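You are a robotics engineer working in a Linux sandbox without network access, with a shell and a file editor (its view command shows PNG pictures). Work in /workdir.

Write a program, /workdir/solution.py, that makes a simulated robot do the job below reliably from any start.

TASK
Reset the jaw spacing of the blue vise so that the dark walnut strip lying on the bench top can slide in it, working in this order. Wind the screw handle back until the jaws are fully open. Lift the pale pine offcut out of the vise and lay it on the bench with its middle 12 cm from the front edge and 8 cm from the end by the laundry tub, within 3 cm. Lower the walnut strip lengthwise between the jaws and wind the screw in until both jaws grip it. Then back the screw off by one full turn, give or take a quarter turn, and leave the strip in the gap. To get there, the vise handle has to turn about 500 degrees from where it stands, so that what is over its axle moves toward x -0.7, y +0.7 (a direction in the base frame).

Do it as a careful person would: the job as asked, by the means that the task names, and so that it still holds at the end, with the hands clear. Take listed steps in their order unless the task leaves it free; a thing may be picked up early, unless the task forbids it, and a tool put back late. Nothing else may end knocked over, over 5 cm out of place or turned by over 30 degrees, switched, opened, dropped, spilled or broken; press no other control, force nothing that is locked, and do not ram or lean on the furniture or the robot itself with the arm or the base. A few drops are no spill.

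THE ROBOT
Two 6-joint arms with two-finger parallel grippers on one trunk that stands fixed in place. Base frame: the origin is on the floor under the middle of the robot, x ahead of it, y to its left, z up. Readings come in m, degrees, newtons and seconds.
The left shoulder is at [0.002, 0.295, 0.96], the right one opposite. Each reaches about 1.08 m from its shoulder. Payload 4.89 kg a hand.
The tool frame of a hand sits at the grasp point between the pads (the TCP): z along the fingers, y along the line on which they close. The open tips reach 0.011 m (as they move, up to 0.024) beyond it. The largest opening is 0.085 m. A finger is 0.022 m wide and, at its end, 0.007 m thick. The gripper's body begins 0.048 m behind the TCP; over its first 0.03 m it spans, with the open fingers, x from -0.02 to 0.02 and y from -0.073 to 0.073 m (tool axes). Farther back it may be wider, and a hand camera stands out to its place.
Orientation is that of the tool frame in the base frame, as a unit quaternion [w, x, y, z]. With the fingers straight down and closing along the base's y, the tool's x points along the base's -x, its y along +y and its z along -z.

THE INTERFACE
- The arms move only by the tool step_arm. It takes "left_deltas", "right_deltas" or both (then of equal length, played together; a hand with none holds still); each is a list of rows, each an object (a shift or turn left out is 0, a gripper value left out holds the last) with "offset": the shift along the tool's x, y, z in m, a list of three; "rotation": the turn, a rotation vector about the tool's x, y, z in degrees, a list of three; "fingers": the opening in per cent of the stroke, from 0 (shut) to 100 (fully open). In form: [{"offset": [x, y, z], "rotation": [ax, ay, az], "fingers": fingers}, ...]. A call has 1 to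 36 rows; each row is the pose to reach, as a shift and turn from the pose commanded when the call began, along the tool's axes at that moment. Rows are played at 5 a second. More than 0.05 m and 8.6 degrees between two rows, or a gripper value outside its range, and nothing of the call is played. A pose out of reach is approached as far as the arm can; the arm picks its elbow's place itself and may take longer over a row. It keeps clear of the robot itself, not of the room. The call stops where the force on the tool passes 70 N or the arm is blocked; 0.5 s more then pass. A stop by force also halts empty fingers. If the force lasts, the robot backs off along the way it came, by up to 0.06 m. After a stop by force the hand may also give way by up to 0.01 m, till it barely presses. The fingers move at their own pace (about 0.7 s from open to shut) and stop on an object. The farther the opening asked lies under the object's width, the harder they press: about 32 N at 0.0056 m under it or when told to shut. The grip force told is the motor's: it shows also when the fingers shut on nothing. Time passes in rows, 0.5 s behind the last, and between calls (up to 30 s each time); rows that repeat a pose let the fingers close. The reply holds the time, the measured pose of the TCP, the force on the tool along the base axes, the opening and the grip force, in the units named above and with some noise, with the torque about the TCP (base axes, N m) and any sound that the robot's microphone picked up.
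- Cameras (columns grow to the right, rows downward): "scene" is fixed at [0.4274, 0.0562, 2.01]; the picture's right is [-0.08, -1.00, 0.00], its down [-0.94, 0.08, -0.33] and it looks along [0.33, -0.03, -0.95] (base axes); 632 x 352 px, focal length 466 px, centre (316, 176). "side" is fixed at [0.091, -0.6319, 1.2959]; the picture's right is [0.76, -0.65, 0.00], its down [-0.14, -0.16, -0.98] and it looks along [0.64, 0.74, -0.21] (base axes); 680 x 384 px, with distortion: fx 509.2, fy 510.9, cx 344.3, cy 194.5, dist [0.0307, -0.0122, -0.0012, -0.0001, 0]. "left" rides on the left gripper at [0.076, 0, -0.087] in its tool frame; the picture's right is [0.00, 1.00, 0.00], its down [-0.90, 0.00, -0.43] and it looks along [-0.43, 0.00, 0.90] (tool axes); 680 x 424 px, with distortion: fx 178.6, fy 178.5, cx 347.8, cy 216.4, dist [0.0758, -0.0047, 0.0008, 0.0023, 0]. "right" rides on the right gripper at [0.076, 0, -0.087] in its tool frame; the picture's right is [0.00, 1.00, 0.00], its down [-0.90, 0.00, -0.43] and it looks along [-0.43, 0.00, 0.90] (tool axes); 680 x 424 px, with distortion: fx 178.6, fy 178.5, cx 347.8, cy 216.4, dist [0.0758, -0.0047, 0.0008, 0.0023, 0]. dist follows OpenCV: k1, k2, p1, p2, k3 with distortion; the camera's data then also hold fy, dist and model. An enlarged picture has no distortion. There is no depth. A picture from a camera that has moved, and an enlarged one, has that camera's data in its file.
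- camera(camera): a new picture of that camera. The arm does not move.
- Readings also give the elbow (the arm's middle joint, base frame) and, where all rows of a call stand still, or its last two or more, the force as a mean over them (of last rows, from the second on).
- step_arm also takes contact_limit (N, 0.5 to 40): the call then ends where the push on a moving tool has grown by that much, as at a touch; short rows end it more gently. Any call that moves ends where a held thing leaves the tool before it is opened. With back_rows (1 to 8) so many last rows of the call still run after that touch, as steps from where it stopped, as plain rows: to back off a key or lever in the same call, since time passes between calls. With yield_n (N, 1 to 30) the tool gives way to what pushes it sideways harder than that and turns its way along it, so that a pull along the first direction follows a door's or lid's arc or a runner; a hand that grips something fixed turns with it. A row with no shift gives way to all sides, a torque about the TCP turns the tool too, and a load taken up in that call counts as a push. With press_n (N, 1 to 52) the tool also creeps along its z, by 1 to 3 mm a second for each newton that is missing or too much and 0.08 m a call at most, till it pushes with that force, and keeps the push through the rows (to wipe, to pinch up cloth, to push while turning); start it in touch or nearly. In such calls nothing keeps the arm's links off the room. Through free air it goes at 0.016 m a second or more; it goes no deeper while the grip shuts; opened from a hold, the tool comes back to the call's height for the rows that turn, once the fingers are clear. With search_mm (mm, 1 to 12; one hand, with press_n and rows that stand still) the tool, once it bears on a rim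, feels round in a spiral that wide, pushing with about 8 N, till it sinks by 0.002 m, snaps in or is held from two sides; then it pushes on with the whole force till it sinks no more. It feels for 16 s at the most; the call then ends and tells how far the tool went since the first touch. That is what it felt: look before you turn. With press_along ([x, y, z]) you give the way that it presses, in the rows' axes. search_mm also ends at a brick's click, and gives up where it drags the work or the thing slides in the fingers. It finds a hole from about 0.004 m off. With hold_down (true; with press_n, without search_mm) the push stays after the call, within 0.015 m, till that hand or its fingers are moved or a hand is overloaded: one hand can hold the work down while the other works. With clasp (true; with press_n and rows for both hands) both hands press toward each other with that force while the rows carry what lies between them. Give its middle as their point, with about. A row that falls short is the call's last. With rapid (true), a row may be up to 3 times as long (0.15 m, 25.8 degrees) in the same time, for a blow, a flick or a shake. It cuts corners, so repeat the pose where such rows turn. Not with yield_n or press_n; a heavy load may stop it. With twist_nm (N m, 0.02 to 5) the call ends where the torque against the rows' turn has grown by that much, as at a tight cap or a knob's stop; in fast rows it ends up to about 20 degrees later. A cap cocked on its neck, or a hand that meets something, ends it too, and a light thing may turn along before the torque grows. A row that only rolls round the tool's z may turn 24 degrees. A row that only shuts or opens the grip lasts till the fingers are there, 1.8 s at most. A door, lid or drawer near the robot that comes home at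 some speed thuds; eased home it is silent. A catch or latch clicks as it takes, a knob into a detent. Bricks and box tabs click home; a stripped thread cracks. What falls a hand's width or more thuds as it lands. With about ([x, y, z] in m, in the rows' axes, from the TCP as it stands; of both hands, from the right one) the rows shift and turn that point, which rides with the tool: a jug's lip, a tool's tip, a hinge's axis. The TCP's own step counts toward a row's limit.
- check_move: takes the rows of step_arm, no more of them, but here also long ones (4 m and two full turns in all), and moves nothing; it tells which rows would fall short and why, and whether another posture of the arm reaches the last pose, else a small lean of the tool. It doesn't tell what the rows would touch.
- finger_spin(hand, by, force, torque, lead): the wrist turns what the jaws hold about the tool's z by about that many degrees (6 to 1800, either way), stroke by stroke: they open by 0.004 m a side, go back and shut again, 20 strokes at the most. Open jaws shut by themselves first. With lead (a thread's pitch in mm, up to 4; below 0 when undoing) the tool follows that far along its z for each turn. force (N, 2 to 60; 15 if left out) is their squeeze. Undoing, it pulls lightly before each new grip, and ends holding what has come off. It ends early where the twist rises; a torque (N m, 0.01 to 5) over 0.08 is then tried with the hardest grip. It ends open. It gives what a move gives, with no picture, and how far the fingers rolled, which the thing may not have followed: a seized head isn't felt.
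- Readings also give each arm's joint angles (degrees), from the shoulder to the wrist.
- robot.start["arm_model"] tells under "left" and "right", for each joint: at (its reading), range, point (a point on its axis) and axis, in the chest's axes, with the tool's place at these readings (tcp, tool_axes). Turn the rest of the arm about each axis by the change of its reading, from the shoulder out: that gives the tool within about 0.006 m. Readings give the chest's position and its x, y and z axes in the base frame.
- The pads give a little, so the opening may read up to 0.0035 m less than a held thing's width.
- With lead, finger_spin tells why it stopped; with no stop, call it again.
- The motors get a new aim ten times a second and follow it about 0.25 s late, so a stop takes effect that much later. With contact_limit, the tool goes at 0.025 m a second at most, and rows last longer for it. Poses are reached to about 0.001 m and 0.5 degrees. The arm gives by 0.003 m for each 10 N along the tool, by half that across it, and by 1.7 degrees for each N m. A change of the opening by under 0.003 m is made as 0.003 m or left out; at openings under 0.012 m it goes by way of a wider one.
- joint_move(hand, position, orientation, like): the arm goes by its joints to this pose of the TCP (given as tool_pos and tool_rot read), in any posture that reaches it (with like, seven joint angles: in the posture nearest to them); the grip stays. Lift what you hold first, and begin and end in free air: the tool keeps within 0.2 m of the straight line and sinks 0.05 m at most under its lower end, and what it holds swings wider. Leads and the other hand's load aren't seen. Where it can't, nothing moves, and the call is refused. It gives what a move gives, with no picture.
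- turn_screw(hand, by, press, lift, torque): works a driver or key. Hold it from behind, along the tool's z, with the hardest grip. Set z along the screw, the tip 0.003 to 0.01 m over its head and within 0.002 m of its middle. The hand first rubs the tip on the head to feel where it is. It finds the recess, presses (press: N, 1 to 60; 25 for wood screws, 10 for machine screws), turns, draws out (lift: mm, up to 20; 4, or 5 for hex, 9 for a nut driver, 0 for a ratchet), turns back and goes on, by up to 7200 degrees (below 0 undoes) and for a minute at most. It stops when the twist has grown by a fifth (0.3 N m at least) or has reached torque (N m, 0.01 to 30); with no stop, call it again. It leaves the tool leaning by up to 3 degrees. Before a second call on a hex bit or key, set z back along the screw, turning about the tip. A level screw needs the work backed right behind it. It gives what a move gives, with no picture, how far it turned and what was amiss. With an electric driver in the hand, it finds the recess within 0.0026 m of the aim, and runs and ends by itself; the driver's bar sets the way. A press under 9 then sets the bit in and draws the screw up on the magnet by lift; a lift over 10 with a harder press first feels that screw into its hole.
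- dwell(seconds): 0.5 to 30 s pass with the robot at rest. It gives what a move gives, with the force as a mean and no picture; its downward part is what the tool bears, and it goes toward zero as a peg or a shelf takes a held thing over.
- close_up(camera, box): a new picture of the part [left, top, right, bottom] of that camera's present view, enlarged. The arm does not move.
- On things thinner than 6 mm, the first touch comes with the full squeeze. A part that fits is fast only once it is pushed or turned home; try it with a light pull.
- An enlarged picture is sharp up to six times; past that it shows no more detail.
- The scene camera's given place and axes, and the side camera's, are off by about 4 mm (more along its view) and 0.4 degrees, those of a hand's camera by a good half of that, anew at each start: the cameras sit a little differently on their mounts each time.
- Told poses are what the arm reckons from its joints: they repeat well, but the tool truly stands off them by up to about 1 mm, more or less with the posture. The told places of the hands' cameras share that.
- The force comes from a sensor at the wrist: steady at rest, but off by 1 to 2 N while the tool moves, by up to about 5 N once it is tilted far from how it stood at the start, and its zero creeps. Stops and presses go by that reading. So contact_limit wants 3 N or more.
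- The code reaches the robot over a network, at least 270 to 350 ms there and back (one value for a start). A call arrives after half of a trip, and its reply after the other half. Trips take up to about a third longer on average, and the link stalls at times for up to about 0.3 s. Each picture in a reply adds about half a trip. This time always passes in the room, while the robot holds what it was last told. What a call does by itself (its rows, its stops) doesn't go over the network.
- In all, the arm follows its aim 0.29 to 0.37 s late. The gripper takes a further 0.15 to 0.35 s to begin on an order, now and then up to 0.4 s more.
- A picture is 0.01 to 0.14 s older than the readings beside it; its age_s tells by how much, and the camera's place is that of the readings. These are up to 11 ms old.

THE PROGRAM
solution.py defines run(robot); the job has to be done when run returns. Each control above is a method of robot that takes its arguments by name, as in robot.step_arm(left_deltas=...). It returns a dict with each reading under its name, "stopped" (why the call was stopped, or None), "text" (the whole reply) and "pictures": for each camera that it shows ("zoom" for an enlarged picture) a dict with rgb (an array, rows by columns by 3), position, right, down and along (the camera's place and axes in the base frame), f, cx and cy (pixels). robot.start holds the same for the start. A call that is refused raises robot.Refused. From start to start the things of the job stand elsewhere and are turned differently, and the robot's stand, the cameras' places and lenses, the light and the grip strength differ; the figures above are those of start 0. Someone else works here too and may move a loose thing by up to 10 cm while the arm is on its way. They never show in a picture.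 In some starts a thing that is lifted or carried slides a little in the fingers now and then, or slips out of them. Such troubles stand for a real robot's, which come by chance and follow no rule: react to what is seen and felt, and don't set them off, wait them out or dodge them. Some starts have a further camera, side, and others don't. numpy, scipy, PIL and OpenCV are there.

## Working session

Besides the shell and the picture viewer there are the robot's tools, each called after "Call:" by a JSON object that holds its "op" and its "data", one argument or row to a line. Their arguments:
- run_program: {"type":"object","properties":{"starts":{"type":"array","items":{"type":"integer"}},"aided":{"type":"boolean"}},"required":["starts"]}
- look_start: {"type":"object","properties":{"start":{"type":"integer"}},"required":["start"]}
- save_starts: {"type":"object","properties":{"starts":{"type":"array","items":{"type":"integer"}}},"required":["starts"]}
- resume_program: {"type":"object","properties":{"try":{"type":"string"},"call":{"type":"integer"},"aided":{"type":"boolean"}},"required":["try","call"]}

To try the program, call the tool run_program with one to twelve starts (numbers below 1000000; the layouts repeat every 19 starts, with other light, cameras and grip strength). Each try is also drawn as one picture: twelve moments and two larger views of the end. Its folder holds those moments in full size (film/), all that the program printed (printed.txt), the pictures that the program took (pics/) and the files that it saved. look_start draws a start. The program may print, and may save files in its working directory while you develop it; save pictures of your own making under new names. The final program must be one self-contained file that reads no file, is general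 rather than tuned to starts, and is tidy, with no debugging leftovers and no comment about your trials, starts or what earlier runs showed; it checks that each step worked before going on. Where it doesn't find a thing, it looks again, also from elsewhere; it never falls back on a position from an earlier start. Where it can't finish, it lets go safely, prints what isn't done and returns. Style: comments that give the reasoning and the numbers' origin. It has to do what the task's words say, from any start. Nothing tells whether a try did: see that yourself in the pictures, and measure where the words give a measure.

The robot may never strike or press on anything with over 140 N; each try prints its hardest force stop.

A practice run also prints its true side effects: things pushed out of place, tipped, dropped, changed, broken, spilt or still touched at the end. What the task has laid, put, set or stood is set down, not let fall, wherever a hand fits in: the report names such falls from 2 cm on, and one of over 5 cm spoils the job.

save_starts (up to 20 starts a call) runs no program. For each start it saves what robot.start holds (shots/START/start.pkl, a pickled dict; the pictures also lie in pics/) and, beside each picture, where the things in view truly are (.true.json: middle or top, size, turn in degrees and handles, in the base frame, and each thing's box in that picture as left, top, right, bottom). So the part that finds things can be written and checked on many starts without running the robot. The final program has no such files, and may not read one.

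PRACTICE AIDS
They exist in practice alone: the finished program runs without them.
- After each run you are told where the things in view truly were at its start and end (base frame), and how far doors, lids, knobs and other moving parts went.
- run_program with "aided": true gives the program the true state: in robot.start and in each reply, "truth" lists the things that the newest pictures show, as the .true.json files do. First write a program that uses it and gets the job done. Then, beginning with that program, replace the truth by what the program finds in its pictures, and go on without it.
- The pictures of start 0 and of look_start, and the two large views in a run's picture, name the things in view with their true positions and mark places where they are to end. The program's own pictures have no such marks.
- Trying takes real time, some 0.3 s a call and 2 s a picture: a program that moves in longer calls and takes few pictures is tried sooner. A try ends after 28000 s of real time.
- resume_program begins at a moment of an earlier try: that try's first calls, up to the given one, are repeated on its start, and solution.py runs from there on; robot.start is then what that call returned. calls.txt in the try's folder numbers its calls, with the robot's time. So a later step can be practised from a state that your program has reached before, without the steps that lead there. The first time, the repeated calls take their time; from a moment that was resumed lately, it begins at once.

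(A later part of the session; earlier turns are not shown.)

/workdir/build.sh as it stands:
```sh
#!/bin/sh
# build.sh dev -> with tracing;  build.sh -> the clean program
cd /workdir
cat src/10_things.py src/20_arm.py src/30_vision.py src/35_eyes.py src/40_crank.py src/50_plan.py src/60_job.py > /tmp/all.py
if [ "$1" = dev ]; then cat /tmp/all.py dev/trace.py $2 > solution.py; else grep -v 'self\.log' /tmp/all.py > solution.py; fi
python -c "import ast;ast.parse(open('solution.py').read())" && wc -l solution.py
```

```bash
cd /workdir; cat src/40_crank.py src/50_plan.py
```

```text
# ---------------------------------------------------------------- the crank

class Crank:
    """The right hand at the vise's handle.

    The knob is fast on its bar and would roll out of a hand that only circles. So the hand rolls
    along with it and closes along the knob's path: one pad pushes, and a small error in the
    circle only lets the knob creep across the pads. At the wrist's end the hand takes a new grip.
    """
    OPEN = 0.045            # 14 mm of room on each side of the 17 mm knob
    DEPTH = 0.010           # TCP past the knob's end: the tips then stay 15 mm off the bar
    ROLL_END = 166          # the last joint ends at 175 degrees
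    ARC = 64                # a call's turn; in a longer one the running force swings far enough to stop it
    STOP_FORCE = 12         # the screw runs at about 6 N

    def __init__(self, arm, vise):
        self.arm, self.vise, self.flip = arm, vise, 0

    def pose(self, angle, back=0.0):
        vise = self.vise
        out = vise.gap + (angle - vise.angle) / 360 * vise.PITCH + vise.KNOB_END - self.DEPTH + back
        return vise.frame @ turn(Y, -angle) @ shift(vise.CRANK, -out, 0) @ turn(X, -90) @ turn(Z, self.flip)

    def room(self, way):
        """How far the wrist can follow the knob in that direction (+1 opens, -1 shuts)."""
        roll = self.arm.solve(self.pose(self.vise.angle)[None])[1][0]
        return self.ROLL_END + way * self.arm.sense * roll if abs(roll) < self.ROLL_END + 3 else 0

    def choose_grip(self, way):
        rooms = []
        for self.flip in (0, 180):
            rooms.append(self.room(way))
        self.flip = 180 * int(np.argmax(rooms))

    def follow(self):
        """The gripped knob is where the pads are."""
        x, _, z = self.vise.local(self.arm.pose)[:3, 3]
        self.vise.turned_to(self.vise.angle + wrap(np.degrees(np.arctan2(z, x)) - self.vise.angle))

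    def holding(self):
        return 0.013 < self.arm.width < 0.022

    def take(self, way, boxes):
        self.choose_grip(way)
        at_knob = self.pose(self.vise.angle)
        if not self.arm.travel(self.pose(self.vise.angle, back=0.06), boxes, self.OPEN):
            raise Trouble('the right hand has no clear way to the handle')
        if self.arm.play(self.arm.line(self.arm.pose, at_knob, 0.005), contact_limit=4):
            return False
        self.arm.fingers(0)
        return self.holding()

    def regrip(self, way):
        arm, before = self.arm, self.flip
        arm.fingers(self.OPEN)
        here = self.pose(self.vise.angle)
        arm.play([here])
        self.choose_grip(way)
        if self.flip != before:
            # Half a turn toward the middle of the joint's range, in rows that only roll.
            arm.play([arm.pose @ turn(Z, -arm.sense * np.sign(arm.roll) * 179 * k / 8) for k in range(1, 9)])
            arm.play([self.pose(self.vise.angle)])
        arm.fingers(0)

    def release(self):
        self.arm.fingers(self.OPEN)
        self.arm.play(self.arm.line(self.arm.pose, self.arm.pose @ shift(0, 0, -0.07)))

    def arc(self, by, row=8, **options):
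        start = self.vise.angle
        count = int(np.ceil(abs(by) / row))
        stop = self.arm.play([self.pose(start + by * k / count) for k in range(1, count + 1)], loaded=True, **options)
        self.follow()
        return stop

    def blocked(self, way):
        """Lead the knob by 7 degrees, which the arm's give turns into about 17 N, or 1 N m.

        A free screw follows to within 3 degrees; at a stop it stays, and is now hand-tight.
        """
        before = self.vise.angle
        self.arc(7 * way, row=1.5)
        stuck = self.holding() and way * (self.vise.angle - before) < 2
        self.arm.play([self.pose(self.vise.angle)], loaded=True)
        return stuck

    def wind(self, goal):
        """Turn the gripped knob to the angle goal. Returns 'there', 'blocked' or 'lost'."""
        way = np.sign(goal - self.vise.angle)
        for _ in range(60):
            left = way * (goal - self.vise.angle)
            if not self.holding():
                return 'lost'
            if left < 5:
                return 'there'
            if self.room(way) < 25:
                self.regrip(way)
                continue
            # 8 degrees of the wrist's range are kept for trying a stop.
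            if self.arc(way * min(left, self.ARC, self.room(way) - 8), contact_limit=self.STOP_FORCE):
                if self.holding() and self.blocked(way):
                    return 'blocked'
        return 'lost'


# ---------------------------------------------------------------- planning for the left hand

class Planner:
    """Finds grips and ways for the wood.

    The jaws hide the middle of a block in the vise, so there it is held by one end. The bench lies
    at the edge of the arm's reach, so the hand has to lean outward; it leans along the block, which
    keeps the pads flat on its sides.

    margin is asked for on top of the least room and reach. A plan made with a margin still holds
    without it when the next look shows things a little differently.
    """
    SIDE_ROOM = 0.012       # between each open pad and the wood
    TIGHT = 0.002           # least room at a grip, where all places are freshly measured
    LOOSE = 0.018           # least room under way,
    SLIP = (0.01, 6)        # even if the block slides and droops this far in the pads between two looks

    def __init__(self, arm, vise, blocks, margin):
        self.arm, self.vise, self.blocks, self.margin = arm, vise, blocks, margin

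    def boxes(self, without=None, nudge=0):
        """Everything solid, the bench first."""
        others = [block.box() for block in self.blocks if block is not without and block.pose is not None]
        return self.vise.boxes() + [(pose, half - (nudge, nudge, 0)) for pose, half in self.vise.clutter] + others

    def opening(self, block):
        return min(block.size[1] + 2 * self.SIDE_ROOM, STROKE)

    def room(self, poses, block, opening):
        """The hand's room at each pose, less the margin. The bench top is left out of that as long as
        the hand is clear of it, since the fingertips come near it at every grip."""
        bench, *rest = self.boxes(block)
        poses = np.asarray(poses)
        room = np.full(len(poses), -1.0)
        able = self.arm.solve(poses)[0] >= REACH_SPARE + self.margin
        able[able] = self.arm.clearance(poses[able], [bench], opening) >= min(self.margin, 0) + 0.002
        room[able] = self.arm.clearance(poses[able], rest, opening) - self.margin
        return room

    def load_room(self, poses, block, held, slip=(0, 0)):
        outline = np.concatenate([apply(slipped(held, *each), block.outline()) for each in {(0, 0), slip}])
        points = apply(np.asarray(poses), outline)
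        return np.min([box_distance(points, *box).min(1) for box in self.boxes(block)], axis=0)

    def passable(self, way, block, opening, room):
        return self.room(way, block, opening).min() >= room and self.arm.steady(way)

    @staticmethod
    @functools.cache
    def holds(length, width, height):
        """The tool poses in a block's frame that are worth trying, and how good each is by itself.

        A hold nearer the middle has less to bear against the block's weight, a deeper one has more
        of the pads on it, and an upright hand has more lean left to make up for a slip.
        """
        half = np.array([length, width, height]) / 2
        # The TCP stays 28 mm or more over the block's foot, so that the tips miss what it lies on.
        depths = [depth for depth in (0.022, 0.015, 0.009, 0.004) if height - depth > 0.028]
        # The hand's body has to miss the block too, and so do the links that swing in behind the pads.
        spheres = [sphere for sphere in hand_spheres(0) if sphere[1] == 0]
        spheres = np.array(spheres + [(x, 0, z, 0) for x in np.linspace(-0.02, 0.02, 9) for z in (-0.028, -0.04)])
        poses, worth = [], []
        for inset, lean, ahead in itertools.product((0.014, 0.02, 0.028, 0.036, 0.055, 0.075, 0.1, 0.125, 0.15),
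                                                    range(10, 66, 5), (False, True)):
            for depth in depths:
                hold = shift(inset - length / 2, 0, height / 2 - depth) @ leaning(lean, ahead)
                if (box_distance(apply(hold, spheres[:, :3]), np.eye(4), half) > spheres[:, 3]).all():
                    arm = min(inset, length - inset)
                    poses += [hold, turn(Z, 180) @ hold]
                    worth += [0.3 * min(arm, 0.036) + 0.02 * arm + 0.4 * depth - 2e-5 * lean] * 2
                    break
        return np.array(poses), np.array(worth)

    def ease(self, tools, block, opening):
        """How well the hand fits at each pose: room and spare reach, up to what is ample."""
        room = self.room(tools, block, opening)
        ease = np.minimum(room, 0.01) + 0.3 * np.minimum(self.arm.solve(tools)[0], 0.03)
        return np.where(room >= self.TIGHT, ease, -np.inf)

    def can_grip(self, block, pose):
        return self.ease(pose @ self.holds(*block.size)[0], block, self.opening(block)).max() > -1

    def over(self, grip):
        """The pose from which a grip is looked at and gone to."""
        return self.arm.in_reach(shift(0, 0, 0.07) @ grip @ shift(0, 0, -0.03))

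    def near(self, grip):
        """The last pose on the way to a grip at which the tips are still above the wood."""
        return self.arm.in_reach(shift(0, 0, 0.045) @ grip @ shift(0, 0, -0.005))

    def can_descend(self, block, grip):
        way = self.arm.line(self.over(grip), self.near(grip)) + self.arm.line(self.near(grip), grip, 0.008)
        return self.passable([self.over(grip)] + way, block, self.opening(block), self.TIGHT)

    def raised(self, tool, rise):
        """The way straight up, bent toward the shoulder where the reach runs out."""
        return [self.arm.in_reach(p) for p in self.arm.line(tool, shift(0, 0, rise) @ tool, 0.015)]

    def carry(self, block, tool, held, goal):
        """The way that takes a block, held at the pose held in the tool frame, from the tool pose to
        straight over its goal, as low as is clear: (way up, way across), or None."""
        arm, width = self.arm, block.size[1]
        end = goal @ np.linalg.inv(held)
        if self.room([end], block, self.opening(block))[0] < self.TIGHT:        # room to let go
            return None
        # The block goes down straight from where it is clear of whatever stands beside its goal.
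        shaft = np.array([shift(0, 0, rise) @ end for rise in np.arange(0.005, 0.22, 0.01)])
        hand, load = self.room(shaft, block, width), self.load_room(shaft, block, held)
        clear = np.minimum(hand, self.load_room(shaft, block, held, self.SLIP)) >= self.LOOSE + 0.002
        top = np.argmax(clear)
        if not clear[top] or min(hand[:top].min(), load[:top].min()) < 0 or not arm.steady(shaft[:top + 1]):
            return None
        above = shaft[top]
        for height in np.arange(above[2, 3], above[2, 3] + 0.18, 0.015):
            up = self.raised(tool, max(height - tool[2, 3], 0))
            down = self.raised(above, max(up[-1][2, 3] - above[2, 3], 0))[::-1]
            across = [arm.in_reach(p) for p in arm.line(up[-1], down[0])] + down[1:] + [above]
            # The way up starts in touch, so it only must not go deeper into anything.
            start = min(self.load_room([tool], block, held)[0], 0) - 0.002
            if (self.passable(up + across, block, width, min(self.room([tool], block, width)[0], 0))
                    and self.load_room(up, block, held).min() >= start
                    and min(self.room(across, block, width).min(),
                            self.load_room(across, block, held, self.SLIP).min()) >= self.LOOSE):
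                return up, across
        return None

    def delivery(self, block, tool, held, goals):
        """The first goal that the held block can be taken to, either end first, and the way there."""
        for goal in goals:
            for end in (goal, goal @ turn(Z, 180)):
                way = self.carry(block, tool, held, end)
                if way:
                    return end, way
        return None

    def transfer(self, block, pose, goals):
        """The best grip that takes the block from pose to one of the goals, and that goal; or None."""
        holds, worth = self.holds(*block.size)
        opening = self.opening(block)
        worth = worth + self.ease(pose @ holds, block, opening)
        marks = [(0, 0, 0), (0.076, 0, -0.087)]     # TCP and camera
        for miss in block.missed:                   # what failed once is better tried another way
            worth -= 0.01 * (np.abs(apply(pose @ holds, marks) - apply(miss, marks)).max((1, 2)) < 0.02)
        holds, worth = holds[worth > -1], worth[worth > -1]
        if not len(holds):
            return None
        ends = [goal @ turn(Z, half) for goal in goals for half in (0, 180)]
        table = np.array([worth + self.ease(end @ holds, block, opening) for end in ends])
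        table -= 0.001 * (np.arange(len(ends)) // 2)[:, None]       # goals come in the order of preference
        rolls = np.array([self.arm.solve(p @ holds)[1] for p in [pose] + ends])
        table[np.abs(rolls[1:] - rolls[0]) > 180] = -np.inf         # the last joint's end lies between
        for best in np.argsort(-table, axis=None)[:24]:
            i, j = np.unravel_index(best, table.shape)
            grip = pose @ holds[j]
            if (table[i, j] > -1 and self.can_descend(block, grip)
                    and self.carry(block, grip, np.linalg.inv(holds[j]), ends[i])):
                return grip, ends[i]
        return None

    def lying(self, block, x, y, angle):
        """The block's pose on the bench at a place and heading in the vise's frame."""
        return self.vise.frame @ shift(x, y, self.vise.BENCH + block.size[2] / 2) @ turn(Z, angle)

    def has_room(self, block, pose, room, nudge=0):
        """Whether the block could lie there: on the bench and that far from everything else, once the
        loose tools have given way by nudge."""
        points = apply(pose, block.outline())
        x, y, _ = apply(np.linalg.inv(self.vise.frame), points).T
        if x.min() < self.vise.end - 0.02 or y.min() < self.vise.front - 0.02:      # an end may stand over
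            return False
        return all(box_distance(points, *box).min() >= room for box in self.boxes(block, nudge)[1:])

    def waysides(self, block, pose):
        """Free places on the bench, those nearest to a pose first."""
        local = self.vise.local(pose)
        steps = np.arange(-0.18, 0.181, 0.03)
        moves = sorted(itertools.product(steps, steps, range(-75, 91, 15)),
                       key=lambda m: np.hypot(m[0], m[1]) + abs(m[2]) * 0.001)
        for dx, dy, twist in moves:
            place = self.lying(block, local[0, 3] + dx, local[1, 3] + dy, heading(local) + twist)
            if self.has_room(block, place, 0.02):
                yield place

    def relay(self, block, pose, goals):
        """Where no one grip suits both ends: a grip, and a wayside at which to change it; or None."""
        if not self.can_grip(block, pose):
            return None
        # The block comes to lie at the wayside only about as meant, hence the wider margin.
        later = Planner(self.arm, self.vise, self.blocks, self.margin + 0.004)
        useful = (place for place in self.waysides(block, pose) if later.transfer(block, place, goals))
        for place in itertools.islice(useful, 40):
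            found = self.transfer(block, pose, [place])
            if found:
                return found
        return None

    def trail(self, block, pose, spot, step, nudge):
        """The poses through which a block goes while a spot on it is drawn along by equal steps, as far
        as it has room. The far end only follows lengthwise, so the block turns like a trailer."""
        path = [pose]
        while len(path) < 28:
            along, aside, _ = step @ path[-1][:3, :3]
            # The tips' friction against the turn makes the trailer act a tenth longer.
            swing = np.degrees(aside / (1.1 * (spot[0] + block.size[0] / 2)))
            path.append(path[-1] @ shift(spot + (along, aside, 0)) @ turn(Z, swing) @ shift(-spot))
            if len(path) > 3 and not self.has_room(block, path[-1], 0.004, nudge):
                break
        return path[:-2]

    def drag(self, block, pose, goals):
        """For a block that lies across the arm's line too far out for any grip: the shortest drag by
        the shut fingertips, pressed on one end, that brings it in reach. Returns the tool's poses, or
        None. Only if nothing else will do may the block nudge a tool aside, by 15 mm at most."""
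        length, _, height = block.size
        for onward, nudge, stride in ((self.transfer, 0, 1), (self.transfer, 0.015, 1), (self.relay, 0.015, 5)):
            options = []
            for inset, end, bearing in itertools.product((0.02, 0.045), (0, 180), range(-105, 106, 15)):
                spot, frame = np.array([length / 2 - inset, 0, height / 2]), pose @ turn(Z, end)
                path = self.trail(block, frame, spot, 0.008 * (frame @ turn(Z, bearing))[:3, 0], nudge)
                options += [(count + 200 * inset, path[:count], spot) for count in range(len(path), 6, -2)]
            for _, path, spot in sorted(options, key=lambda option: option[0])[::stride]:
                # Tried two steps short, since the drag only comes out about as meant.
                way = self.can_grip(block, path[-3]) and self.pressing(block, apply(np.array(path), [spot])[:, 0])
                if way and onward(block, path[-3], goals):
                    return way
        return None

    def pressing(self, block, path):
        """Tool poses, all turned alike, that keep the shut tips on a path of points; or None."""
        out = path[0] - self.arm.base
        for lean, skew, ahead in itertools.product(range(30, 66, 5), (-10, -20, 0, -30, 10), (True, False)):
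            # What touches is the tips' lower edge: 24 mm past the TCP and half a finger's width aside.
            hand = (turn(Z, np.degrees(np.arctan2(out[1], out[0])) + skew) @ leaning(lean, ahead)
                    @ shift(0.011 if ahead else -0.011, 0, -0.024))
            way = [shift(point) @ hand for point in path]
            if self.passable(way, block, 0, self.TIGHT) and self.passable(
                    [self.over(way[0]), way[0], way[-1], self.over(way[-1])], block, 0, self.TIGHT):
                return way
        return None
```

```bash
cd /workdir; cat src/60_job.py
```

```text
# ---------------------------------------------------------------- the job

class Job:
    """The task's steps. Each one ends with a check, and raises Trouble if that can't be met."""

    # Tool poses, in the vise's frame, from which the hand cameras look.
    LOOKOUTS = [shift(-0.16, 0.08, 0.22) @ leaning(22, True),                   # the bench by the tub
                shift(-0.16, 0.02, 0.2) @ turn(Z, 70) @ leaning(20, False)]
    TOPS = [shift(-0.08, -0.024, 0.17) @ leaning(30, True),                     # down the gap
            shift(-0.05, -0.024, 0.17) @ leaning(35, False)]
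    FRONTS = [shift(x, -0.29, z) @ turn(X, -90) @ turn(Z, roll)                 # the handle
              for x, z, roll in ((0.03, 0.05, 0), (-0.03, 0.05, 180), (0, 0.03, 90))]

    def __init__(self, robot):
        self.left, self.right = Arm(robot, 'left'), Arm(robot, 'right')
        self.home = {arm: arm.pose for arm in (self.left, self.right)}
        self.pine = Block('pine offcut', 'pine', (0.22, 0.038, 0.06))
        self.walnut = Block('walnut strip', 'walnut', (0.2, 0.038, 0.038))
        self.blocks = [self.pine, self.walnut]
        self.eyes = Eyes(robot, self.home, self.blocks)
        self.vise = self.crank = self.wary = self.bold = self.plan = None
        self.load = None                # the block in the left hand,
        self.gripped = self.held = None  # and its pose in the tool frame, at the grip and now
        self.open_gap = None            # about where the jaws' travel ends
        self.clamped_at = None          # the handle's angle when the jaws gripped the strip

    # -- looking

    def go(self, arm, pose):
        """Take an empty hand to a pose in the vise's frame; False if there is no clear way."""
        return arm.travel(arm.in_reach(self.vise.frame @ pose), self.plan.boxes(), STROKE)

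    def views(self, arm, poses):
        return [self.eyes.look(arm.side) for pose in poses if self.go(arm, pose)]

    def first_sight(self):
        """A picture in which the vise is found: the fixed camera's, or else a hand's that is tipped
        up to look ahead. That turns the hand in place, the only move known to be clear so far."""
        for arm in (None, None, self.left, self.right):
            if arm:
                arm.play(arm.line(arm.pose, arm.pose @ turn(Y, -35)))
            view = self.eyes.look(arm.side if arm else 'scene')
            if self.eyes.find_vise(view, self.pine):
                return view
        raise Trouble('the blue vise with the pine offcut in it is nowhere to be seen')

    def survey(self):
        eyes, far = self.eyes, self.first_sight()
        self.vise = vise = eyes.vise
        self.crank = Crank(self.right, vise)
        self.wary, self.bold, self.plan = (Planner(self.left, vise, self.blocks, margin)
                                           for margin in (0.003, 0.0, -0.002))
        above = []
        for _ in range(2):
            # The first place may be 2 cm off, so the closest view waits for a better one.
            above, seemed = self.views(self.left, self.LOOKOUTS[::-1] + self.TOPS[:1]), vise.frame[:3, 3]
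            eyes.measure_vise([far] + above, self.pine, (0.025, 0.015, 0.01, 0.006))
            far.trim(seemed, vise.frame[:3, 3])
            fronts = self.views(self.right, self.FRONTS)
            close = above + fronts + self.views(self.left, self.TOPS[1:])
            for reaches in ((0.01, 0.006, 0.004), (0.006, 0.004, 0.003, 0.003)):
                knob = eyes.find_knob(fronts)
                share = eyes.measure_vise([far] + close, self.pine, reaches, calibrate=True)
            # A right fit finds about 0.7 of the outline; the rest is lost in shade and gloss.
            if knob and share > 0.45 and eyes.find_bench(above):
                break
        else:
            raise Trouble('the vise and the edges of its bench can not be measured')
        if not eyes.find(self.walnut, far):
            self.locate(self.walnut)
        eyes.find_clutter(far)
        self.open_gap = vise.gap + 500 / 360 * vise.PITCH       # the task's figure

    def locate(self, block):
        """Find a block anew, wherever it has been moved or has fallen to, and the other one with it."""
        views = []
        for pose in self.LOOKOUTS + self.TOPS[:1] + [None]:
            if pose is not None:
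                views += self.views(self.left, [pose])
            elif self.left.travel(self.home[self.left], self.plan.boxes(), STROKE):
                views.append(self.eyes.look('scene'))
            if views and [self.eyes.find(each, views[-1]) for each in self.blocks][self.blocks.index(block)]:
                return
        if not any(self.eyes.find(block, view, askew=True) for view in views):
            raise Trouble(f'the {block.name} is nowhere to be seen')

    def glance(self, block):
        """Look from where the hand is whether the block still lies as it did. Returns the small
        shift that it is now seen to have, or None if it has been moved."""
        before, view = block.pose, self.eyes.look('left')
        if not self.eyes.find(block, view, askew=before[2, 2] < 0.999):
            return None
        # Ends that are out of sight, or seen at a grazing angle, say nothing new about the place lengthwise.
        kept = block.pose @ shift(-between(before, block.pose)[0][0], 0, 0)
        pixels = view.project(apply(np.array([kept, block.pose]), cuboid((-1, 1), (-1, 1), (1,)) * block.size / 2))
        if (np.linalg.norm(pixels[1] - pixels[0], axis=1) * view.sample(view.free, pixels)).max() < 4:
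            block.pose = kept
        offset, spin = between(before, block.pose)
        small = np.linalg.norm(offset) < 0.012 and np.linalg.norm(spin) < 5
        return block.pose @ np.linalg.inv(before) if small else None

    # -- the screw

    def sight_knob(self):
        if not any(self.eyes.find_knob(self.views(self.right, self.FRONTS)) for _ in range(2)):
            raise Trouble("the handle's knob is nowhere to be seen")

    def wind(self, goal):
        """Take the knob, turn it to the angle goal and let go; returns whether it was blocked before."""
        for _ in range(5):
            outcome = 'lost'
            if self.crank.take(np.sign(goal - self.vise.angle), self.plan.boxes()):
                outcome = self.crank.wind(goal)
            self.crank.release()
            if outcome != 'lost':
                return outcome == 'blocked'
            self.sight_knob()
        raise Trouble('the right hand does not keep hold of the handle')

    def wind_to_stop(self, first, last):
        """Wind toward a stop that should lie between two gaps; False if there is none. A stop that
        comes sooner counts only if a new grip finds it too."""
        vise = self.vise
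        for _ in range(2):
            if not self.wind(vise.angle + (last - vise.gap) / vise.PITCH * 360):
                return False
            if (vise.gap - first) * (last - first) >= 0:
                break
        return True

    def open_vise(self):
        stopped = self.wind_to_stop(self.open_gap - 0.002, self.open_gap + 0.012)
        if not stopped or self.vise.gap < self.walnut.size[1] + 0.006:
            raise Trouble('the jaws do not open to a stop that leaves room for the strip')
        self.go(self.right, self.FRONTS[-1])        # out of the left hand's way

    def clamp(self):
        """The jaws grip the strip when the screw stops at its width; the gap is known to 1.5 mm."""
        width = self.walnut.size[1]
        for again in (False, True):
            if again:
                self.open_vise()
                self.seat_walnut()
            if self.wind_to_stop(width + 0.003, width - 0.004) and self.vise.gap < width + 0.003:
                self.clamped_at = self.vise.angle
                return
        raise Trouble('the jaws do not close on the strip')

    def back_off(self):
        goal = self.clamped_at + 360
        for _ in range(3):
            self.wind(goal)
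            self.sight_knob()
            if abs(self.vise.angle - goal) < 45:    # half of what the task allows
                return
        raise Trouble('the handle does not come to stand one turn back')

    # -- the wood

    def holding(self, block):
        return abs(self.left.width - block.size[1]) < 0.006

    def arrive(self, block, tool, opening):
        """Bring the hand over a tool pose on the block, and glance at it."""
        if not self.left.travel(self.plan.over(tool), self.plan.boxes(), opening):
            return None
        return self.glance(block)

    def pick(self, block, grip):
        """Grip the block, with a last look from just above it; False if it isn't in the hand then."""
        arm, plan, vise = self.left, self.plan, self.vise
        change = self.arrive(block, grip, plan.opening(block))
        if change is None or not plan.can_descend(block, change @ grip):
            return False
        grip = change @ grip
        arm.play(arm.line(arm.pose, plan.near(grip)))
        change = self.glance(block)
        if change is not None:
            grip = change @ grip
            if vise.seats(block):       # the pads draw it to the middle, so that it comes out without scraping
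                grip = vise.frame @ shift(0, -vise.gap / 2 - vise.local(block.pose)[1, 3], 0) @ vise.local(grip)
            arm.play(arm.line(arm.pose, grip, 0.005), contact_limit=4)
            if np.linalg.norm(between(arm.pose, grip)[0]) < 0.006:
                arm.fingers(0)
                if self.holding(block):
                    block.pose = squared(block.pose, arm.pose)
                    self.load = block
                    self.gripped = self.held = np.linalg.solve(arm.pose, block.pose)
                    return True
        self.withdraw(block)
        return False

    def withdraw(self, block):
        arm = self.left
        arm.fingers(self.plan.opening(block))
        self.load = None
        near, over = self.plan.near(arm.pose), self.plan.over(arm.pose)
        arm.play(arm.line(arm.pose, near, 0.012) + arm.line(near, over))

    def move_load(self, way, **options):
        """Move the held block; raises Dropped if it leaves the pads."""
        if self.left.play(way, **options):
            self.left.fingers(0)        # a stop halts empty fingers before they are shut
        if not self.holding(self.load):
            raise Dropped
        self.load.pose = self.left.pose @ self.held

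    def has_slipped(self):
        """Look how the block sits in the pads; whether that has changed."""
        arm, before = self.left, self.held
        slip = self.eyes.find_slip(self.load, self.eyes.look('left'), arm.pose, self.gripped)
        if slip is not None:
            self.held = slipped(self.gripped, *slip)
        self.move_load([arm.pose])
        return not np.allclose(before, self.held)

    def carry(self, goals):
        """Take the held block over the first goal that it can get to, or else over a wayside.
        Returns that place, or None if there is no way to any."""
        arm, plan, block = self.left, self.plan, self.load
        for lifted in (False, True, True, True, True):
            places = itertools.chain(goals, itertools.islice(plan.waysides(block, block.pose), 60))
            found = plan.delivery(block, arm.pose, self.held, places)
            if found is None:
                return None
            goal, (up, across) = found
            way = up + across * lifted      # the first lift alone shows how the grip bears the weight
            self.move_load(way + way[-1:])
            if not self.has_slipped() and lifted and np.linalg.norm(between(arm.pose, way[-1])[0]) < 0.004:
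                break
        return goal

    def lower(self, goal):
        """Lower the held block by touch; False if it meets something before it is at its goal.

        It is aimed too low, by 4 mm and by all that it seems to have slipped, so that the touch ends
        the move. A free end that hangs a little touches first, and 6 N on it turn the block level.
        """
        end = shift(0, 0, -0.004 - np.linalg.norm((self.held - self.gripped)[:3, 3])) @ goal @ np.linalg.inv(self.held)
        self.move_load(self.left.line(self.left.pose, end, 0.005), contact_limit=6)
        # A slide that went unseen brings the touch sooner, but not as soon as a jaw's top, 50 mm up.
        return (self.load.pose - goal)[2, 3] < 0.03

    def let_go(self):
        """Lower the held block straight onto whatever is under it, and leave it there."""
        arm = self.left
        height = self.vise.local(arm.pose)[2, 3] - self.vise.BENCH - 0.025      # the tips reach 24 mm past the TCP
        arm.play(arm.line(arm.pose, shift(0, 0, -height) @ arm.pose, 0.005), contact_limit=6)
        self.withdraw(self.load)

    def put(self, goals):
        """Set the held block down, at one of the goals if it can be; False if it fell instead."""
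        block = self.load
        try:
            for _ in range(4):
                goal = self.carry(goals)
                if goal is None:
                    break
                if self.lower(goal):
                    self.withdraw(block)
                    return True
                # Something is in the way there, so only goals that lie to its side are left.
                goals = [other for other in goals
                         if np.abs(apply(np.linalg.solve(goal, other), [-0.1 * X, 0.1 * X])[:, 1]).max() > 0.002]
        except Dropped:
            block.pose = None
            self.withdraw(block)
            return False
        self.let_go()
        return True

    def draw_in(self, block, way):
        arm = self.left
        change = self.arrive(block, way[0], 0)
        if change is None:
            return
        way = [arm.in_reach(change @ pose) for pose in way]
        arm.play(arm.line(arm.pose, shift(0, 0, 0.015) @ way[0]))
        if arm.play(arm.line(arm.pose, shift(0, 0, -0.008) @ way[0], 0.003), contact_limit=3):
            level = shift(0, 0, arm.pose[2, 3] - way[0][2, 3])
            # 6 N is three times the strip's weight: it sticks to the pads and slides on the bench.
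            arm.play([arm.pose] * 3 + [level @ pose for pose in way], press_n=6, press_along=(-arm.pose[2, :3]).tolist())
        arm.play(self.plan.raised(arm.pose, 0.07))

    def bring(self, block, places):
        """Get a block to its goal, by as many grips as that takes. places() gives the goals and some
        spare ones. A block that fell is taken up again even if it happens to lie right."""
        fell = False
        for _ in range(12):
            self.locate(block)
            if self.in_place(block) and not fell:
                return
            goals, spares = places()
            ways = itertools.product(filter(None, (goals, spares)),
                                     (Planner.transfer, Planner.relay, Planner.drag), (self.wary, self.bold))
            for wanted, method, planner in ways:
                found = method(planner, block, block.pose, wanted)
                if found:
                    break
            else:
                if self.in_place(block):
                    return
                raise Trouble(f'the hand finds no way to take the {block.name} to its place')
            if method is Planner.drag:
                self.draw_in(block, found)
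            elif self.pick(block, found[0]):
                fell = not self.put([found[1]] + (goals + spares) * (method is Planner.transfer))
            else:
                block.missed.append(found[0])
        raise Trouble(f'the {block.name} does not get to its place')

    def pine_place(self, dx=0, dy=0, angle=0):
        """The task's place for the pine: 8 cm from the bench's end and 12 cm from its front."""
        return self.plan.lying(self.pine, self.vise.end + 0.08 + dx, self.vise.front + 0.12 + dy, angle)

    def in_place(self, block):
        if block is self.walnut:
            return self.vise.seats(block)
        # 2 of the task's 3 cm; the rest is left to the error of measuring.
        return np.linalg.norm((block.pose - self.pine_place())[:3, 3]) < 0.02

    def lay_pine(self):
        def places():
            # At 120 degrees it clears the vise's foot and the bench's edges, and leaves the most room
            # for the hand at the strip. Another heading, or 12 mm aside, will do if that is taken.
            poses = [self.pine_place(dx, dy, angle)
                     for dx, dy in ((0, 0), (0, -0.012), (-0.012, 0), (0.012, 0))
                     for angle in (120, 130, 110, 140, 100, 150, 90, 75, 60)]
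            free = [pose for pose in poses if self.plan.has_room(self.pine, pose, 0.004)]
            return free[:1], free[1:12]

        self.bring(self.pine, places)

    def seat_walnut(self):
        vise, walnut = self.vise, self.walnut

        def places():
            # Its middle may be 12 mm off the slide's, which leaves the fingers more room beside the jaws.
            poses = [vise.frame @ shift(dx, dy - vise.gap / 2, vise.FLOOR + walnut.size[2] / 2)
                     for dy in (0, 0.003, -0.003) for dx in (0, -0.004, -0.008, -0.012)]
            return poses[:4], poses[4:]

        self.bring(walnut, places)

    def review(self):
        """With the hands clear, see that the wood is still in place: someone may have moved it."""
        for _ in range(3):
            self.stand_down()
            view = self.eyes.look('scene')
            if all(self.eyes.find(block, view) and self.in_place(block) for block in self.blocks):
                return
            for block in self.blocks:       # only a close look counts against it
                self.locate(block)
            if all(map(self.in_place, self.blocks)):
                return
            self.lay_pine()
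            self.locate(self.walnut)
            if not self.in_place(self.walnut):
                for step in (self.open_vise, self.seat_walnut, self.clamp, self.back_off):
                    step()
        raise Trouble('the wood does not stay in place')

    def stand_down(self):
        """Let go of whatever is still held, and take both hands well clear."""
        if self.vise is None:
            return
        if self.load:
            self.let_go()
        if self.right.width < Crank.OPEN - 0.01:
            self.crank.release()
        for arm, pose in self.home.items():
            arm.travel(pose, self.plan.boxes(), STROKE)


def run(robot):
    job = Job(robot)
    steps = [('find the vise and the wood', job.survey),
             ('open the jaws fully', job.open_vise),
             ('lay the pine offcut on the bench', job.lay_pine),
             ('lower the walnut strip between the jaws', job.seat_walnut),
             ('grip the strip with the jaws', job.clamp),
             ('back the screw off by one turn', job.back_off),
             ('see that all is still in place', job.review)]
    try:
        while steps:
            steps[0][1]()
            del steps[0]
    except (Trouble, robot.Refused) as trouble:
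        print(f'Stopped: {trouble}. Not done: ' + '; '.join(name for name, _ in steps) + '.')
    try:
        job.stand_down()
    except (Trouble, robot.Refused) as trouble:
        print(f'Not done: taking the hands clear ({trouble}).')
```

```bash
cd /workdir; cat dev/trace.py dev/inject.py dev/rl.py; ls dev
```

```text
# ================= development tracing
import pickle, json, time, traceback
np.set_printoptions(precision=4, suppress=True, linewidth=200)
LOG = []; STATE = dict(tag='start', T={}, job=None)
def _err(a, b):
    o, r = between(a, b); return '[%5.1f %5.1f %5.1f] [%5.1f %5.1f %5.1f]' % (*(o * 1e3), *r)
def _where(block, pose):
    job = STATE['job']; v = job.eyes.vise
    l = v.local(pose); s = '(%.3f %.3f %.3f h%.1f p%.1f)' % (*l[:3, 3], heading(l), -np.degrees(np.arcsin(l[2, 0])))
    x = STATE['T'].get(block.colour + ' offcut')
    if x:
        t = shift(x['centre']) @ turn(Z, x['yaw'])
        if t[:3, 0] @ pose[:3, 0] < 0: t = t @ turn(Z, 180)
        s += ' ERR ' + _err(t, pose) + ' tilt %s' % x['tilt']
    return s
def _wrap(cls, name, after=None, before=None):
    f = getattr(cls, name)
    def g(self, *a, **k):
        if before: before(self, a, k)
        t = time.process_time(); r = f(self, *a, **k)
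        if after: after(self, a, k, r, time.process_time() - t)
        return r
    setattr(cls, name, g)
def _look(self, name):
    r = self.robot.camera(camera=name); p = r['pictures'][name]; arms = [self.arms['left'], self.arms['right']]
    STATE['T'] = {x['name']: x for x in r.get('truth', [])}
    LOG.append(dict(camera=name, tag=STATE['tag'], pic={k: v for k, v in p.items() if k != 'rgb'}, sum=int(p['rgb'].astype(np.int64).sum()),
                    truth=r.get('truth', []), poses=[a.pose for a in arms], widths=[a.width for a in arms], state=pickle.dumps(_state())))
    view = View(p, self.cameras[name], self.arms.get(name))
    if self.vise: self.balance(view)
    return view
def _state():
    job = STATE['job']; v = job.eyes.vise
    return dict(vise=v and dict(v.__dict__), cams={k: (c.mount, c.cast) for k, c in job.eyes.cameras.items()}, blocks=[(b.pose, b.size) for b in job.blocks], held=job.gripped)
Eyes.look = _look
def _flush(e):
    s = json.dumps(e.log); e.log.clear(); return s
_wrap(Job, '__init__', lambda s, a, k, r, t: STATE.update(job=s))
for n in ('survey', 'open_vise', 'lay_pine', 'seat_walnut', 'clamp', 'back_off', 'review', 'stand_down'):
    _wrap(Job, n, before=lambda s, a, k, n=n: (STATE.update(tag=n), print('==', n)))
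_wrap(Eyes, 'find_vise', lambda s, a, k, r, t: print(' find_vise', r, _flush(s), '%.1fs' % t))
def _uv(v):
    l = turn(Z, 45) @ v.frame; return 'uvz %.4f %.4f %.4f h %.2f gap %.1f ang %.1f' % (*l[:3, 3], heading(l), v.gap * 1e3, v.angle)
_wrap(Eyes, 'measure_vise', lambda s, a, k, r, t: len(a[0]) > 1 and print(' measure', len(a[0]), '%.2f' % r, _uv(s.vise), [(c.mount[:3] * 1e3).round(1).tolist() for c in s.cameras.values()], '%.1fs' % t))
_wrap(Eyes, 'find_knob', lambda s, a, k, r, t: print(' knob', r, '%.1f' % s.vise.angle))
_wrap(Eyes, 'find_bench', lambda s, a, k, r, t: print(' bench', r, '%.3f %.3f' % (s.vise.front, s.vise.end), [round(c.cast, 3) for c in s.cameras.values()]))
_wrap(Eyes, 'find_clutter', lambda s, a, k, r, t: print(' clutter', len(s.vise.clutter)))
_wrap(Eyes, 'find', lambda s, a, k, r, t: print('   [%d] find' % (len(LOG) - 1), a[0].colour, r and _where(a[0], a[0].pose), _flush(s), '%.1fs' % t))
_wrap(Eyes, 'find_slip', lambda s, a, k, r, t: print('   [%d] slip' % (len(LOG) - 1), a[0].colour, r, _where(a[0], a[2] @ slipped(a[3], *((0, 0) if r is None else r))), _flush(s), '%.1fs' % t))
for n in ('transfer', 'relay', 'swing'):
    pass
_wrap(Job, 'pick', lambda s, a, k, r, t: print(' pick', a[0].colour, r, 'width %.4f' % s.left.width, 'grip', _err(a[0].pose, a[1])))
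_wrap(Job, 'carry', lambda s, a, k, r, t: print(' carry', r is not None and _where(Block('', '', (0, 0, 0)), r), '%.1fs' % t))
_wrap(Job, 'lower', lambda s, a, k, r, t: print(' lower', r, _err(a[0], s.load.pose)))
_wrap(Job, 'put', lambda s, a, k, r, t: print(' put', r))
_wrap(Job, 'draw_in', lambda s, a, k, r, t: print(' draw_in'))
_wrap(Job, 'let_go', lambda s, a, k, r, t: print(' let_go'))
_wrap(Crank, 'take', lambda s, a, k, r, t: print(' take', r, 'width %.4f' % s.arm.width, 'force', s.arm.force))
_wrap(Crank, 'wind', lambda s, a, k, r, t: print(' wind', r, _uv(s.vise)))
_wrap(Crank, 'blocked', lambda s, a, k, r, t: print('   blocked?', r, '%.1f' % s.vise.angle))
_wrap(Arm, 'play', lambda s, a, k, r, t: r and print('   stop', s.side, r))
_wrap(Arm, 'travel', lambda s, a, k, r, t: r or print('   NO WAY', s.side))
_run = run
def run(robot):
    try: _run(robot)
    except Exception: traceback.print_exc(); print(traceback.format_exc())
    finally: pickle.dump(LOG, open('views.pkl', 'wb'))


# ================= fault injection
FAULTS = {'pine': 1, 'walnut': 2}
_RNG = []
_move_load = Job.move_load
import sys as _sys
def _faulty(self, way, **options):
    if not _RNG: _RNG.append(np.random.default_rng(LOG[0]['sum'] % 100000))
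    f = _sys._getframe(1)
    if f.f_code.co_name == 'carry' and f.f_locals['lifted'] and len(way) > 6 and FAULTS[self.load.colour] > 0:
        FAULTS[self.load.colour] -= 1
        frac = _RNG[0].uniform(*{'pine': (0.05, 0.7), 'walnut': (0.45, 1.0)}[self.load.colour])
        _move_load(self, way[:max(int(frac * len(way)), 1)])
        print(' INJECT drop at %.2f' % frac, _where(Block('', '', (0, 0, 0)), self.load.pose))
        self.left.fingers(0.05); self.left.fingers(0)
        return _move_load(self, [self.left.pose])
    return _move_load(self, way, **options)
Job.move_load = _faulty
Job.clamp = Job.back_off = Job.review = lambda self: None
exec(open('/workdir/dev/vis.py').read())
import copy
def restore(run,L,i):
    s=int(run.split('start')[1]); st=pickle.load(open(f'shots/{s%19}/start.pkl','rb'))
    eyes,pine,wal=mkeyes(st); S=pickle.loads(L[i]['state'])
    if S['vise']:
        eyes.vise=Vise(None); eyes.vise.__dict__.update(S['vise'])
    for k,(m,c) in S['cams'].items(): eyes.cameras[k].mount,eyes.cameras[k].cast=m,c
    for b,(p,sz) in zip((pine,wal),S['blocks']): b.pose,b.size=p,sz
    v=mkview(L[i],eyes.cameras)
    if eyes.vise: eyes.balance(v)
    return eyes,pine,wal,v,S['held']
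def masks(w,name):
    c=(w.colour(name)*255).astype(np.uint8); return np.dstack([c,c,(255-w.free*255).astype(np.uint8)])
def tpose(x): return shift(x['centre'])@turn(Z,x['yaw'])
a.png
b.png
base.py
c.png
calib.py
clutter.pkl
data.py
diag.py
dims.json
geo.py
inject.py
m0.png
m1.png
m2.png
m3.png
mkclutter.py
mont.py
plantest.py
plantest2.py
prep.py
rl.py
skew.py
src_020
stats.py
stub.py
t1.py
t10.py
t11.py
t12.py
t13.py
t14.py
t15.py
t16.py
t17.py
t18.py
t19.py
t2.py
t20.py
t21.py
t22.py
t23.py
t24.py
t25.py
t3.py
t4.py
t5.py
t6.py
t7.py
t8.py
t9.py
trace.py
vis.py
```

```bash
cd /workdir; ./build.sh; grep -c INJECT solution.py; grep -n 'log' solution.py
```

```text
1658 solution.py
0
489:        logs = np.log(cv2.GaussianBlur(self.rgb, (0, 0), 0.7) + 8)          # the 8 tames the grain in the dark
490:        self.red, self.yellow, self.light = logs[..., 0] - logs[..., 1], logs[..., 1] - logs[..., 2], logs[..., 1]
828:        other = cv2.morphologyEx(other.astype(np.uint8), cv2.MORPH_OPEN, np.ones((2, 2)))       # specks of paint
```

Call:
{"op": "run_program", "data": {
  "starts": [100,101,102,103]
}}

```text
start 100: the program ran to its end; ended at 440 s after 173 calls; force stops 0; side effects: none; picture: runs/026_start100/film.png
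truly, at the start (base frame, m): vise handle middle [0.813, -0.161, 0.96], turned to 499.8 degrees (shut 0.0, open 2820.0); pine offcut middle [0.887, -0.103, 1.03], turned 135.0 degrees; machine bench front top [1.86, -0.969, 0.9], turned 135.0 degrees; walnut offcut middle [1.034, 0.209, 0.919], turned -129.0 degrees
truly, at the end (base frame, m): vise handle middle [0.817, -0.171, 0.985], turned to 265.4 degrees (shut 0.0, open 2820.0); pine offcut middle [0.829, 0.076, 0.93], turned 75.0 degrees; machine bench front top [1.86, -0.969, 0.9], turned 135.0 degrees; walnut offcut middle [0.876, -0.101, 1.019], turned 135.0 degrees; vise jaws top [0.884, -0.106, 1.0], turned -45.0 degrees
truly, parts that move: vise handle turns from 0 (shut) to 2820 (open) degrees: 499.8 at the start, 0 to 624 on the way, 265.4 at the end; vise jaw slides from 0 (shut) to 47 (open) mm: 8.3 at the start, 0 to 10.4 on the way, 4.4 at the end; second caliper slider slides from 0 (shut) to 130 (open) mm: -0 at the start, -0 to -0 on the way, -0 at the end; third adjustable wrench jaw slides from 0 (shut) to 27 (open) mm: 0 at the start, 0 to 0 on the way, 0 at the end; air filter fan turns from 0 (shut) to 360 (open) degrees: -0 at the start, -0 to -0 on the way, -0 at the end; air filter speed dial turns from 0 (shut) to 120 (open) degrees: -0 at the start, -0 to -0 on the way, -0 at the end

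start 101: the program ran to its end; ended at 15 s after 6 calls; force stops 0; side effects: none; picture: runs/026_start101/film.png
truly, at the start (base frame, m): vise handle middle [0.813, -0.161, 0.96], turned to 499.8 degrees (shut 0.0, open 2820.0); pine offcut middle [0.887, -0.103, 1.03], turned 135.0 degrees; machine bench front top [1.86, -0.969, 0.9], turned 135.0 degrees; walnut offcut middle [1.049, 0.167, 0.919], turned 166.0 degrees
truly, at the end (base frame, m): vise handle middle [0.813, -0.161, 0.96], turned to 499.8 degrees (shut 0.0, open 2820.0); pine offcut middle [0.887, -0.103, 1.03], turned 135.0 degrees; machine bench front top [1.86, -0.969, 0.9], turned 135.0 degrees; walnut offcut middle [1.049, 0.167, 0.919], turned 166.0 degrees
truly, parts that move: vise handle turns from 0 (shut) to 2820 (open) degrees: 499.8 at the start, 499.8 to 499.8 on the way, 499.8 at the end
Stopped: the blue vise with the pine offcut in it is nowhere to be seen. Not done: find the vise and the wood; open the jaws fully; lay the pine offcut on the bench; lower the walnut strip between the jaws; grip the strip with the jaws; back the screw off by one turn; see that all is still in place.

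start 102: the program ran to its end; ended at 398 s after 158 calls; force stops 0; side effects: none; picture: runs/026_start102/film.png
truly, at the start (base frame, m): vise handle middle [0.813, -0.161, 0.96], turned to 499.8 degrees (shut 0.0, open 2820.0); pine offcut middle [0.887, -0.103, 1.03], turned 135.0 degrees; machine bench front top [1.86, -0.969, 0.9], turned 135.0 degrees; walnut offcut middle [1.029, 0.118, 0.919], turned -43.0 degrees
truly, at the end (base frame, m): vise handle middle [0.817, -0.171, 0.985], turned to 265.7 degrees (shut 0.0, open 2820.0); pine offcut middle [0.827, 0.078, 0.93], turned 75.0 degrees; machine bench front top [1.86, -0.969, 0.9], turned 135.0 degrees; walnut offcut middle [0.884, -0.108, 1.019], turned -45.0 degrees; vise jaws top [0.884, -0.106, 1.0], turned -45.0 degrees
truly, parts that move: vise handle turns from 0 (shut) to 2820 (open) degrees: 499.8 at the start, -0 to 624.7 on the way, 265.7 at the end; vise jaw slides from 0 (shut) to 47 (open) mm: 8.3 at the start, 0 to 10.4 on the way, 4.4 at the end; second caliper slider slides from 0 (shut) to 130 (open) mm: -0 at the start, -0 to -0 on the way, -0 at the end; third adjustable wrench jaw slides from 0 (shut) to 27 (open) mm: 0 at the start, 0 to 0 on the way, 0 at the end; air filter fan turns from 0 (shut) to 360 (open) degrees: -0 at the start, -0 to -0 on the way, -0 at the end

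start 103: the program ran to its end; ended at 399 s after 158 calls; force stops 0; side effects: none; picture: runs/026_start103/film.png
truly, at the start (base frame, m): vise handle middle [0.813, -0.161, 0.96], turned to 499.8 degrees (shut 0.0, open 2820.0); pine offcut middle [0.887, -0.103, 1.03], turned 135.0 degrees; machine bench front top [1.86, -0.969, 0.9], turned 135.0 degrees; walnut offcut middle [1.025, 0.224, 0.919], turned -49.0 degrees
truly, at the end (base frame, m): vise handle middle [0.817, -0.171, 0.985], turned to 265.1 degrees (shut 0.0, open 2820.0); pine offcut middle [0.83, 0.077, 0.93], turned 75.0 degrees; machine bench front top [1.86, -0.969, 0.9], turned 135.0 degrees; walnut offcut middle [0.874, -0.099, 1.019], turned -45.0 degrees; vise jaws top [0.884, -0.106, 1.0], turned -45.0 degrees
truly, parts that move: vise handle turns from 0 (shut) to 2820 (open) degrees: 499.8 at the start, -0 to 624.7 on the way, 265.1 at the end; vise jaw slides from 0 (shut) to 47 (open) mm: 8.3 at the start, -0 to 10.4 on the way, 4.4 at the end; second caliper slider slides from 0 (shut) to 130 (open) mm: -0 at the start, -0 to -0 on the way, -0 at the end; air filter fan turns from 0 (shut) to 360 (open) degrees: -0 at the start, -0 to -0 on the way, -0 at the end; third adjustable wrench jaw slides from 0 (shut) to 27 (open) mm: 0 at the start, 0 to 0 on the way, 0 at the end
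```

```bash
cd /workdir; ls runs/026_start101 runs/026_start101/pics; cat runs/026_start101/calls.txt; cat dev/vis.py; cat dev/base.py | head -50
```

```text
runs/026_start101:
calls.txt
film
film.png
pics
printed.txt
solution.py

runs/026_start101/pics:
000_left.json
000_left.png
000_right.json
000_right.png
000_scene.json
000_scene.png
000_side.json
000_side.png
001_scene.json
001_scene.png
002_scene.json
002_scene.png
005_left.json
005_left.png
007_right.json
007_right.png
1 0.2 s camera
2 3.7 s camera
3 9.9 s step_arm
4 10.2 s camera
5 14.6 s step_arm
6 14.9 s camera
import sys; sys.path.insert(0,'/workdir/dev'); from data import *
import time
np.set_printoptions(precision=4,suppress=True,linewidth=200)
def src(*names): return ''.join(open('/workdir/src/'+f).read() for f in names)
exec(src('10_things.py','20_arm.py','30_vision.py','35_eyes.py'))
class FA:
    def __init__(s,pose,width): s.pose,s.width=pose,width
def mkview(v,cams):
    n=v['camera']; k={'left':0,'right':1}.get(n)
    return View(v['pic'],cams[n],None if k is None else FA(v['poses'][k],v['widths'][k]))
def newcams(): return dict(left=Camera(0.0025,0.25),right=Camera(0.0025,0.25),scene=Camera(0.0045,0.4),side=Camera(0.0045,0.4))
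def sheet(ims,cols,out='/workdir/dev/a.png'):
    H=max(i.shape[0] for i in ims);W=max(i.shape[1] for i in ims)
    m=np.zeros((H*((len(ims)+cols-1)//cols),W*cols,3),np.uint8)
    for j,i in enumerate(ims): m[(j//cols)*H:(j//cols)*H+i.shape[0],(j%cols)*W:(j%cols)*W+i.shape[1]]=i
    Image.fromarray(m).save(out)

class FR:
    def __init__(s,start): s.start=start
def mkeyes(st):
    r=FR(st); arms=[Arm(r,'left'),Arm(r,'right')]
    pine=Block('pine offcut','pine',(0.22,0.038,0.06)); wal=Block('walnut strip','walnut',(0.2,0.038,0.038))
    return Eyes(r,arms,[pine,wal]),pine,wal
def truth_of(s):
    T={}
    for f in glob.glob(f'/workdir/shots/{s}/pics/*.true.json'):
        d=json.load(open(f)); d=d if isinstance(d,list) else d.get('things',d)
        T.update({x['name']:x for x in d})
    return T
def true_frame(T):
    piv=np.array(T['vise handle']['pivot']); u=(piv[0]-piv[1])/2**.5
    return turn(Z,-45)@shift(0.75 if u>.73 else .7,.573,.97)
def err(a,b):
    o,r=between(a,b); return '[%5.1f %5.1f %5.1f] [%5.1f %5.1f %5.1f]'%(*(o*1e3),*r)
def berr(x,pose):
    t=shift(x['centre'])@turn(Z,x['yaw'])
    if t[:3,0]@pose[:3,0]<0: t=t@turn(Z,180)
    return err(t,pose)
def draw(view,parts,col=(0,255,0),im=None):
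    im=view.rgb.astype(np.uint8).copy() if im is None else im
    for p,s in parts:
        for a in view.project(apply(p,s.edge)): cv2.circle(im,tuple(np.round(a).astype(int).tolist()),0,col,-1)
    return im
import numpy as np, pickle, cv2
from scipy.spatial.transform import Rotation as Rot
def quat2R(q): return Rot.from_quat([q[1],q[2],q[3],q[0]]).as_matrix()
def R2quat(R):
    q=Rot.from_matrix(R).as_quat(); return [float(q[3]),float(q[0]),float(q[1]),float(q[2])]
def unit(v): v=np.asarray(v,float); return v/np.linalg.norm(v)
def frame(z,y):
    z=unit(z); y=np.asarray(y,float); y=unit(y-z*(y@z)); return np.c_[np.cross(y,z),y,z]
class Bot:
    def __init__(s,robot):
        s.r=robot; s.last=robot.start; s.n=0
        s.cmd={h:s.pose(h) for h in('left','right')}
    def pose(s,h): return np.array(s.last[h+'_tool_pos']),quat2R(s.last[h+'_tool_rot'])
    def rows(s,h,poses,fingers=None,**kw):
        p0,R0=s.cmd[h]; rows=[]
        for p,R in poses:
            d={'offset':[float(x) for x in R0.T@(p-p0)],'rotation':[float(x) for x in Rot.from_matrix(R0.T@R).as_rotvec(degrees=True)]}
            if fingers is not None: d['fingers']=fingers
            rows.append(d)
        s.last=s.r.step_arm(**{h+'_deltas':rows},**kw)
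        s.cmd[h]=s.pose(h) if s.last['stopped'] else poses[-1]
        return s.last
    def move(s,h,p,R=None,fingers=None,step=0.04,astep=8,**kw):
        p0,R0=s.cmd[h]; p=np.array(p,float)
        if R is None: R=R0
        rv=Rot.from_matrix(R0.T@R).as_rotvec()
        n=max(1,int(np.ceil(max(np.linalg.norm(p-p0)/step,np.degrees(np.linalg.norm(rv))/astep))))
        poses=[(p0+(p-p0)*k/n,R0@Rot.from_rotvec(rv*k/n).as_matrix()) for k in range(1,n+1)]
        for i in range(0,n,20):
            r=s.rows(h,poses[i:i+20],fingers,**kw)
            if r['stopped']: print('STOP',r['stopped']); break
        return r
    def show(s,h,tag=''):
        r=s.last
        print(tag,'t',r['t'],'pos',r[h+'_tool_pos'],'F',r[h+'_wrist_force'],'M',r[h+'_moment'],'w',r[h+'_width'],r[h+'_grip_force'],'q',r[h+'_joint angles'],'stop',r['stopped'])
    def save(s,name,pic):
        pickle.dump(pic,open(name+'.pkl','wb'))
ZZ=np.array([0,0,1.])
def ik(h,p,R):
    s=1 if h=='right' else -1
    B=np.array([0.06,-s*0.42,0.96]); z=R[:,2]
    W=p-0.242*z-B; r=np.hypot(W[0],W[1])
    if r<0.14: return None
    ph=np.arctan2(W[1],W[0])-s*np.arcsin(0.134/r)
    e=np.array([np.cos(ph),np.sin(ph),0]); n=np.array([-e[1],e[0],0])
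    d=unit(np.cross(z,n)); P=W-0.1*d; a,hh=P@e,P[2]
    L1,L2=0.425,0.392; span=np.hypot(a,hh)
    q4=np.arccos(np.clip((span**2-L1**2-L2**2)/(2*L1*L2),-1,1))
    q2=np.arctan2(a,hh)-np.arctan2(L2*np.sin(q4),L1+L2*np.cos(q4))
    q5=q2+q4+np.pi/2-np.arctan2(d@e,d[2])
```

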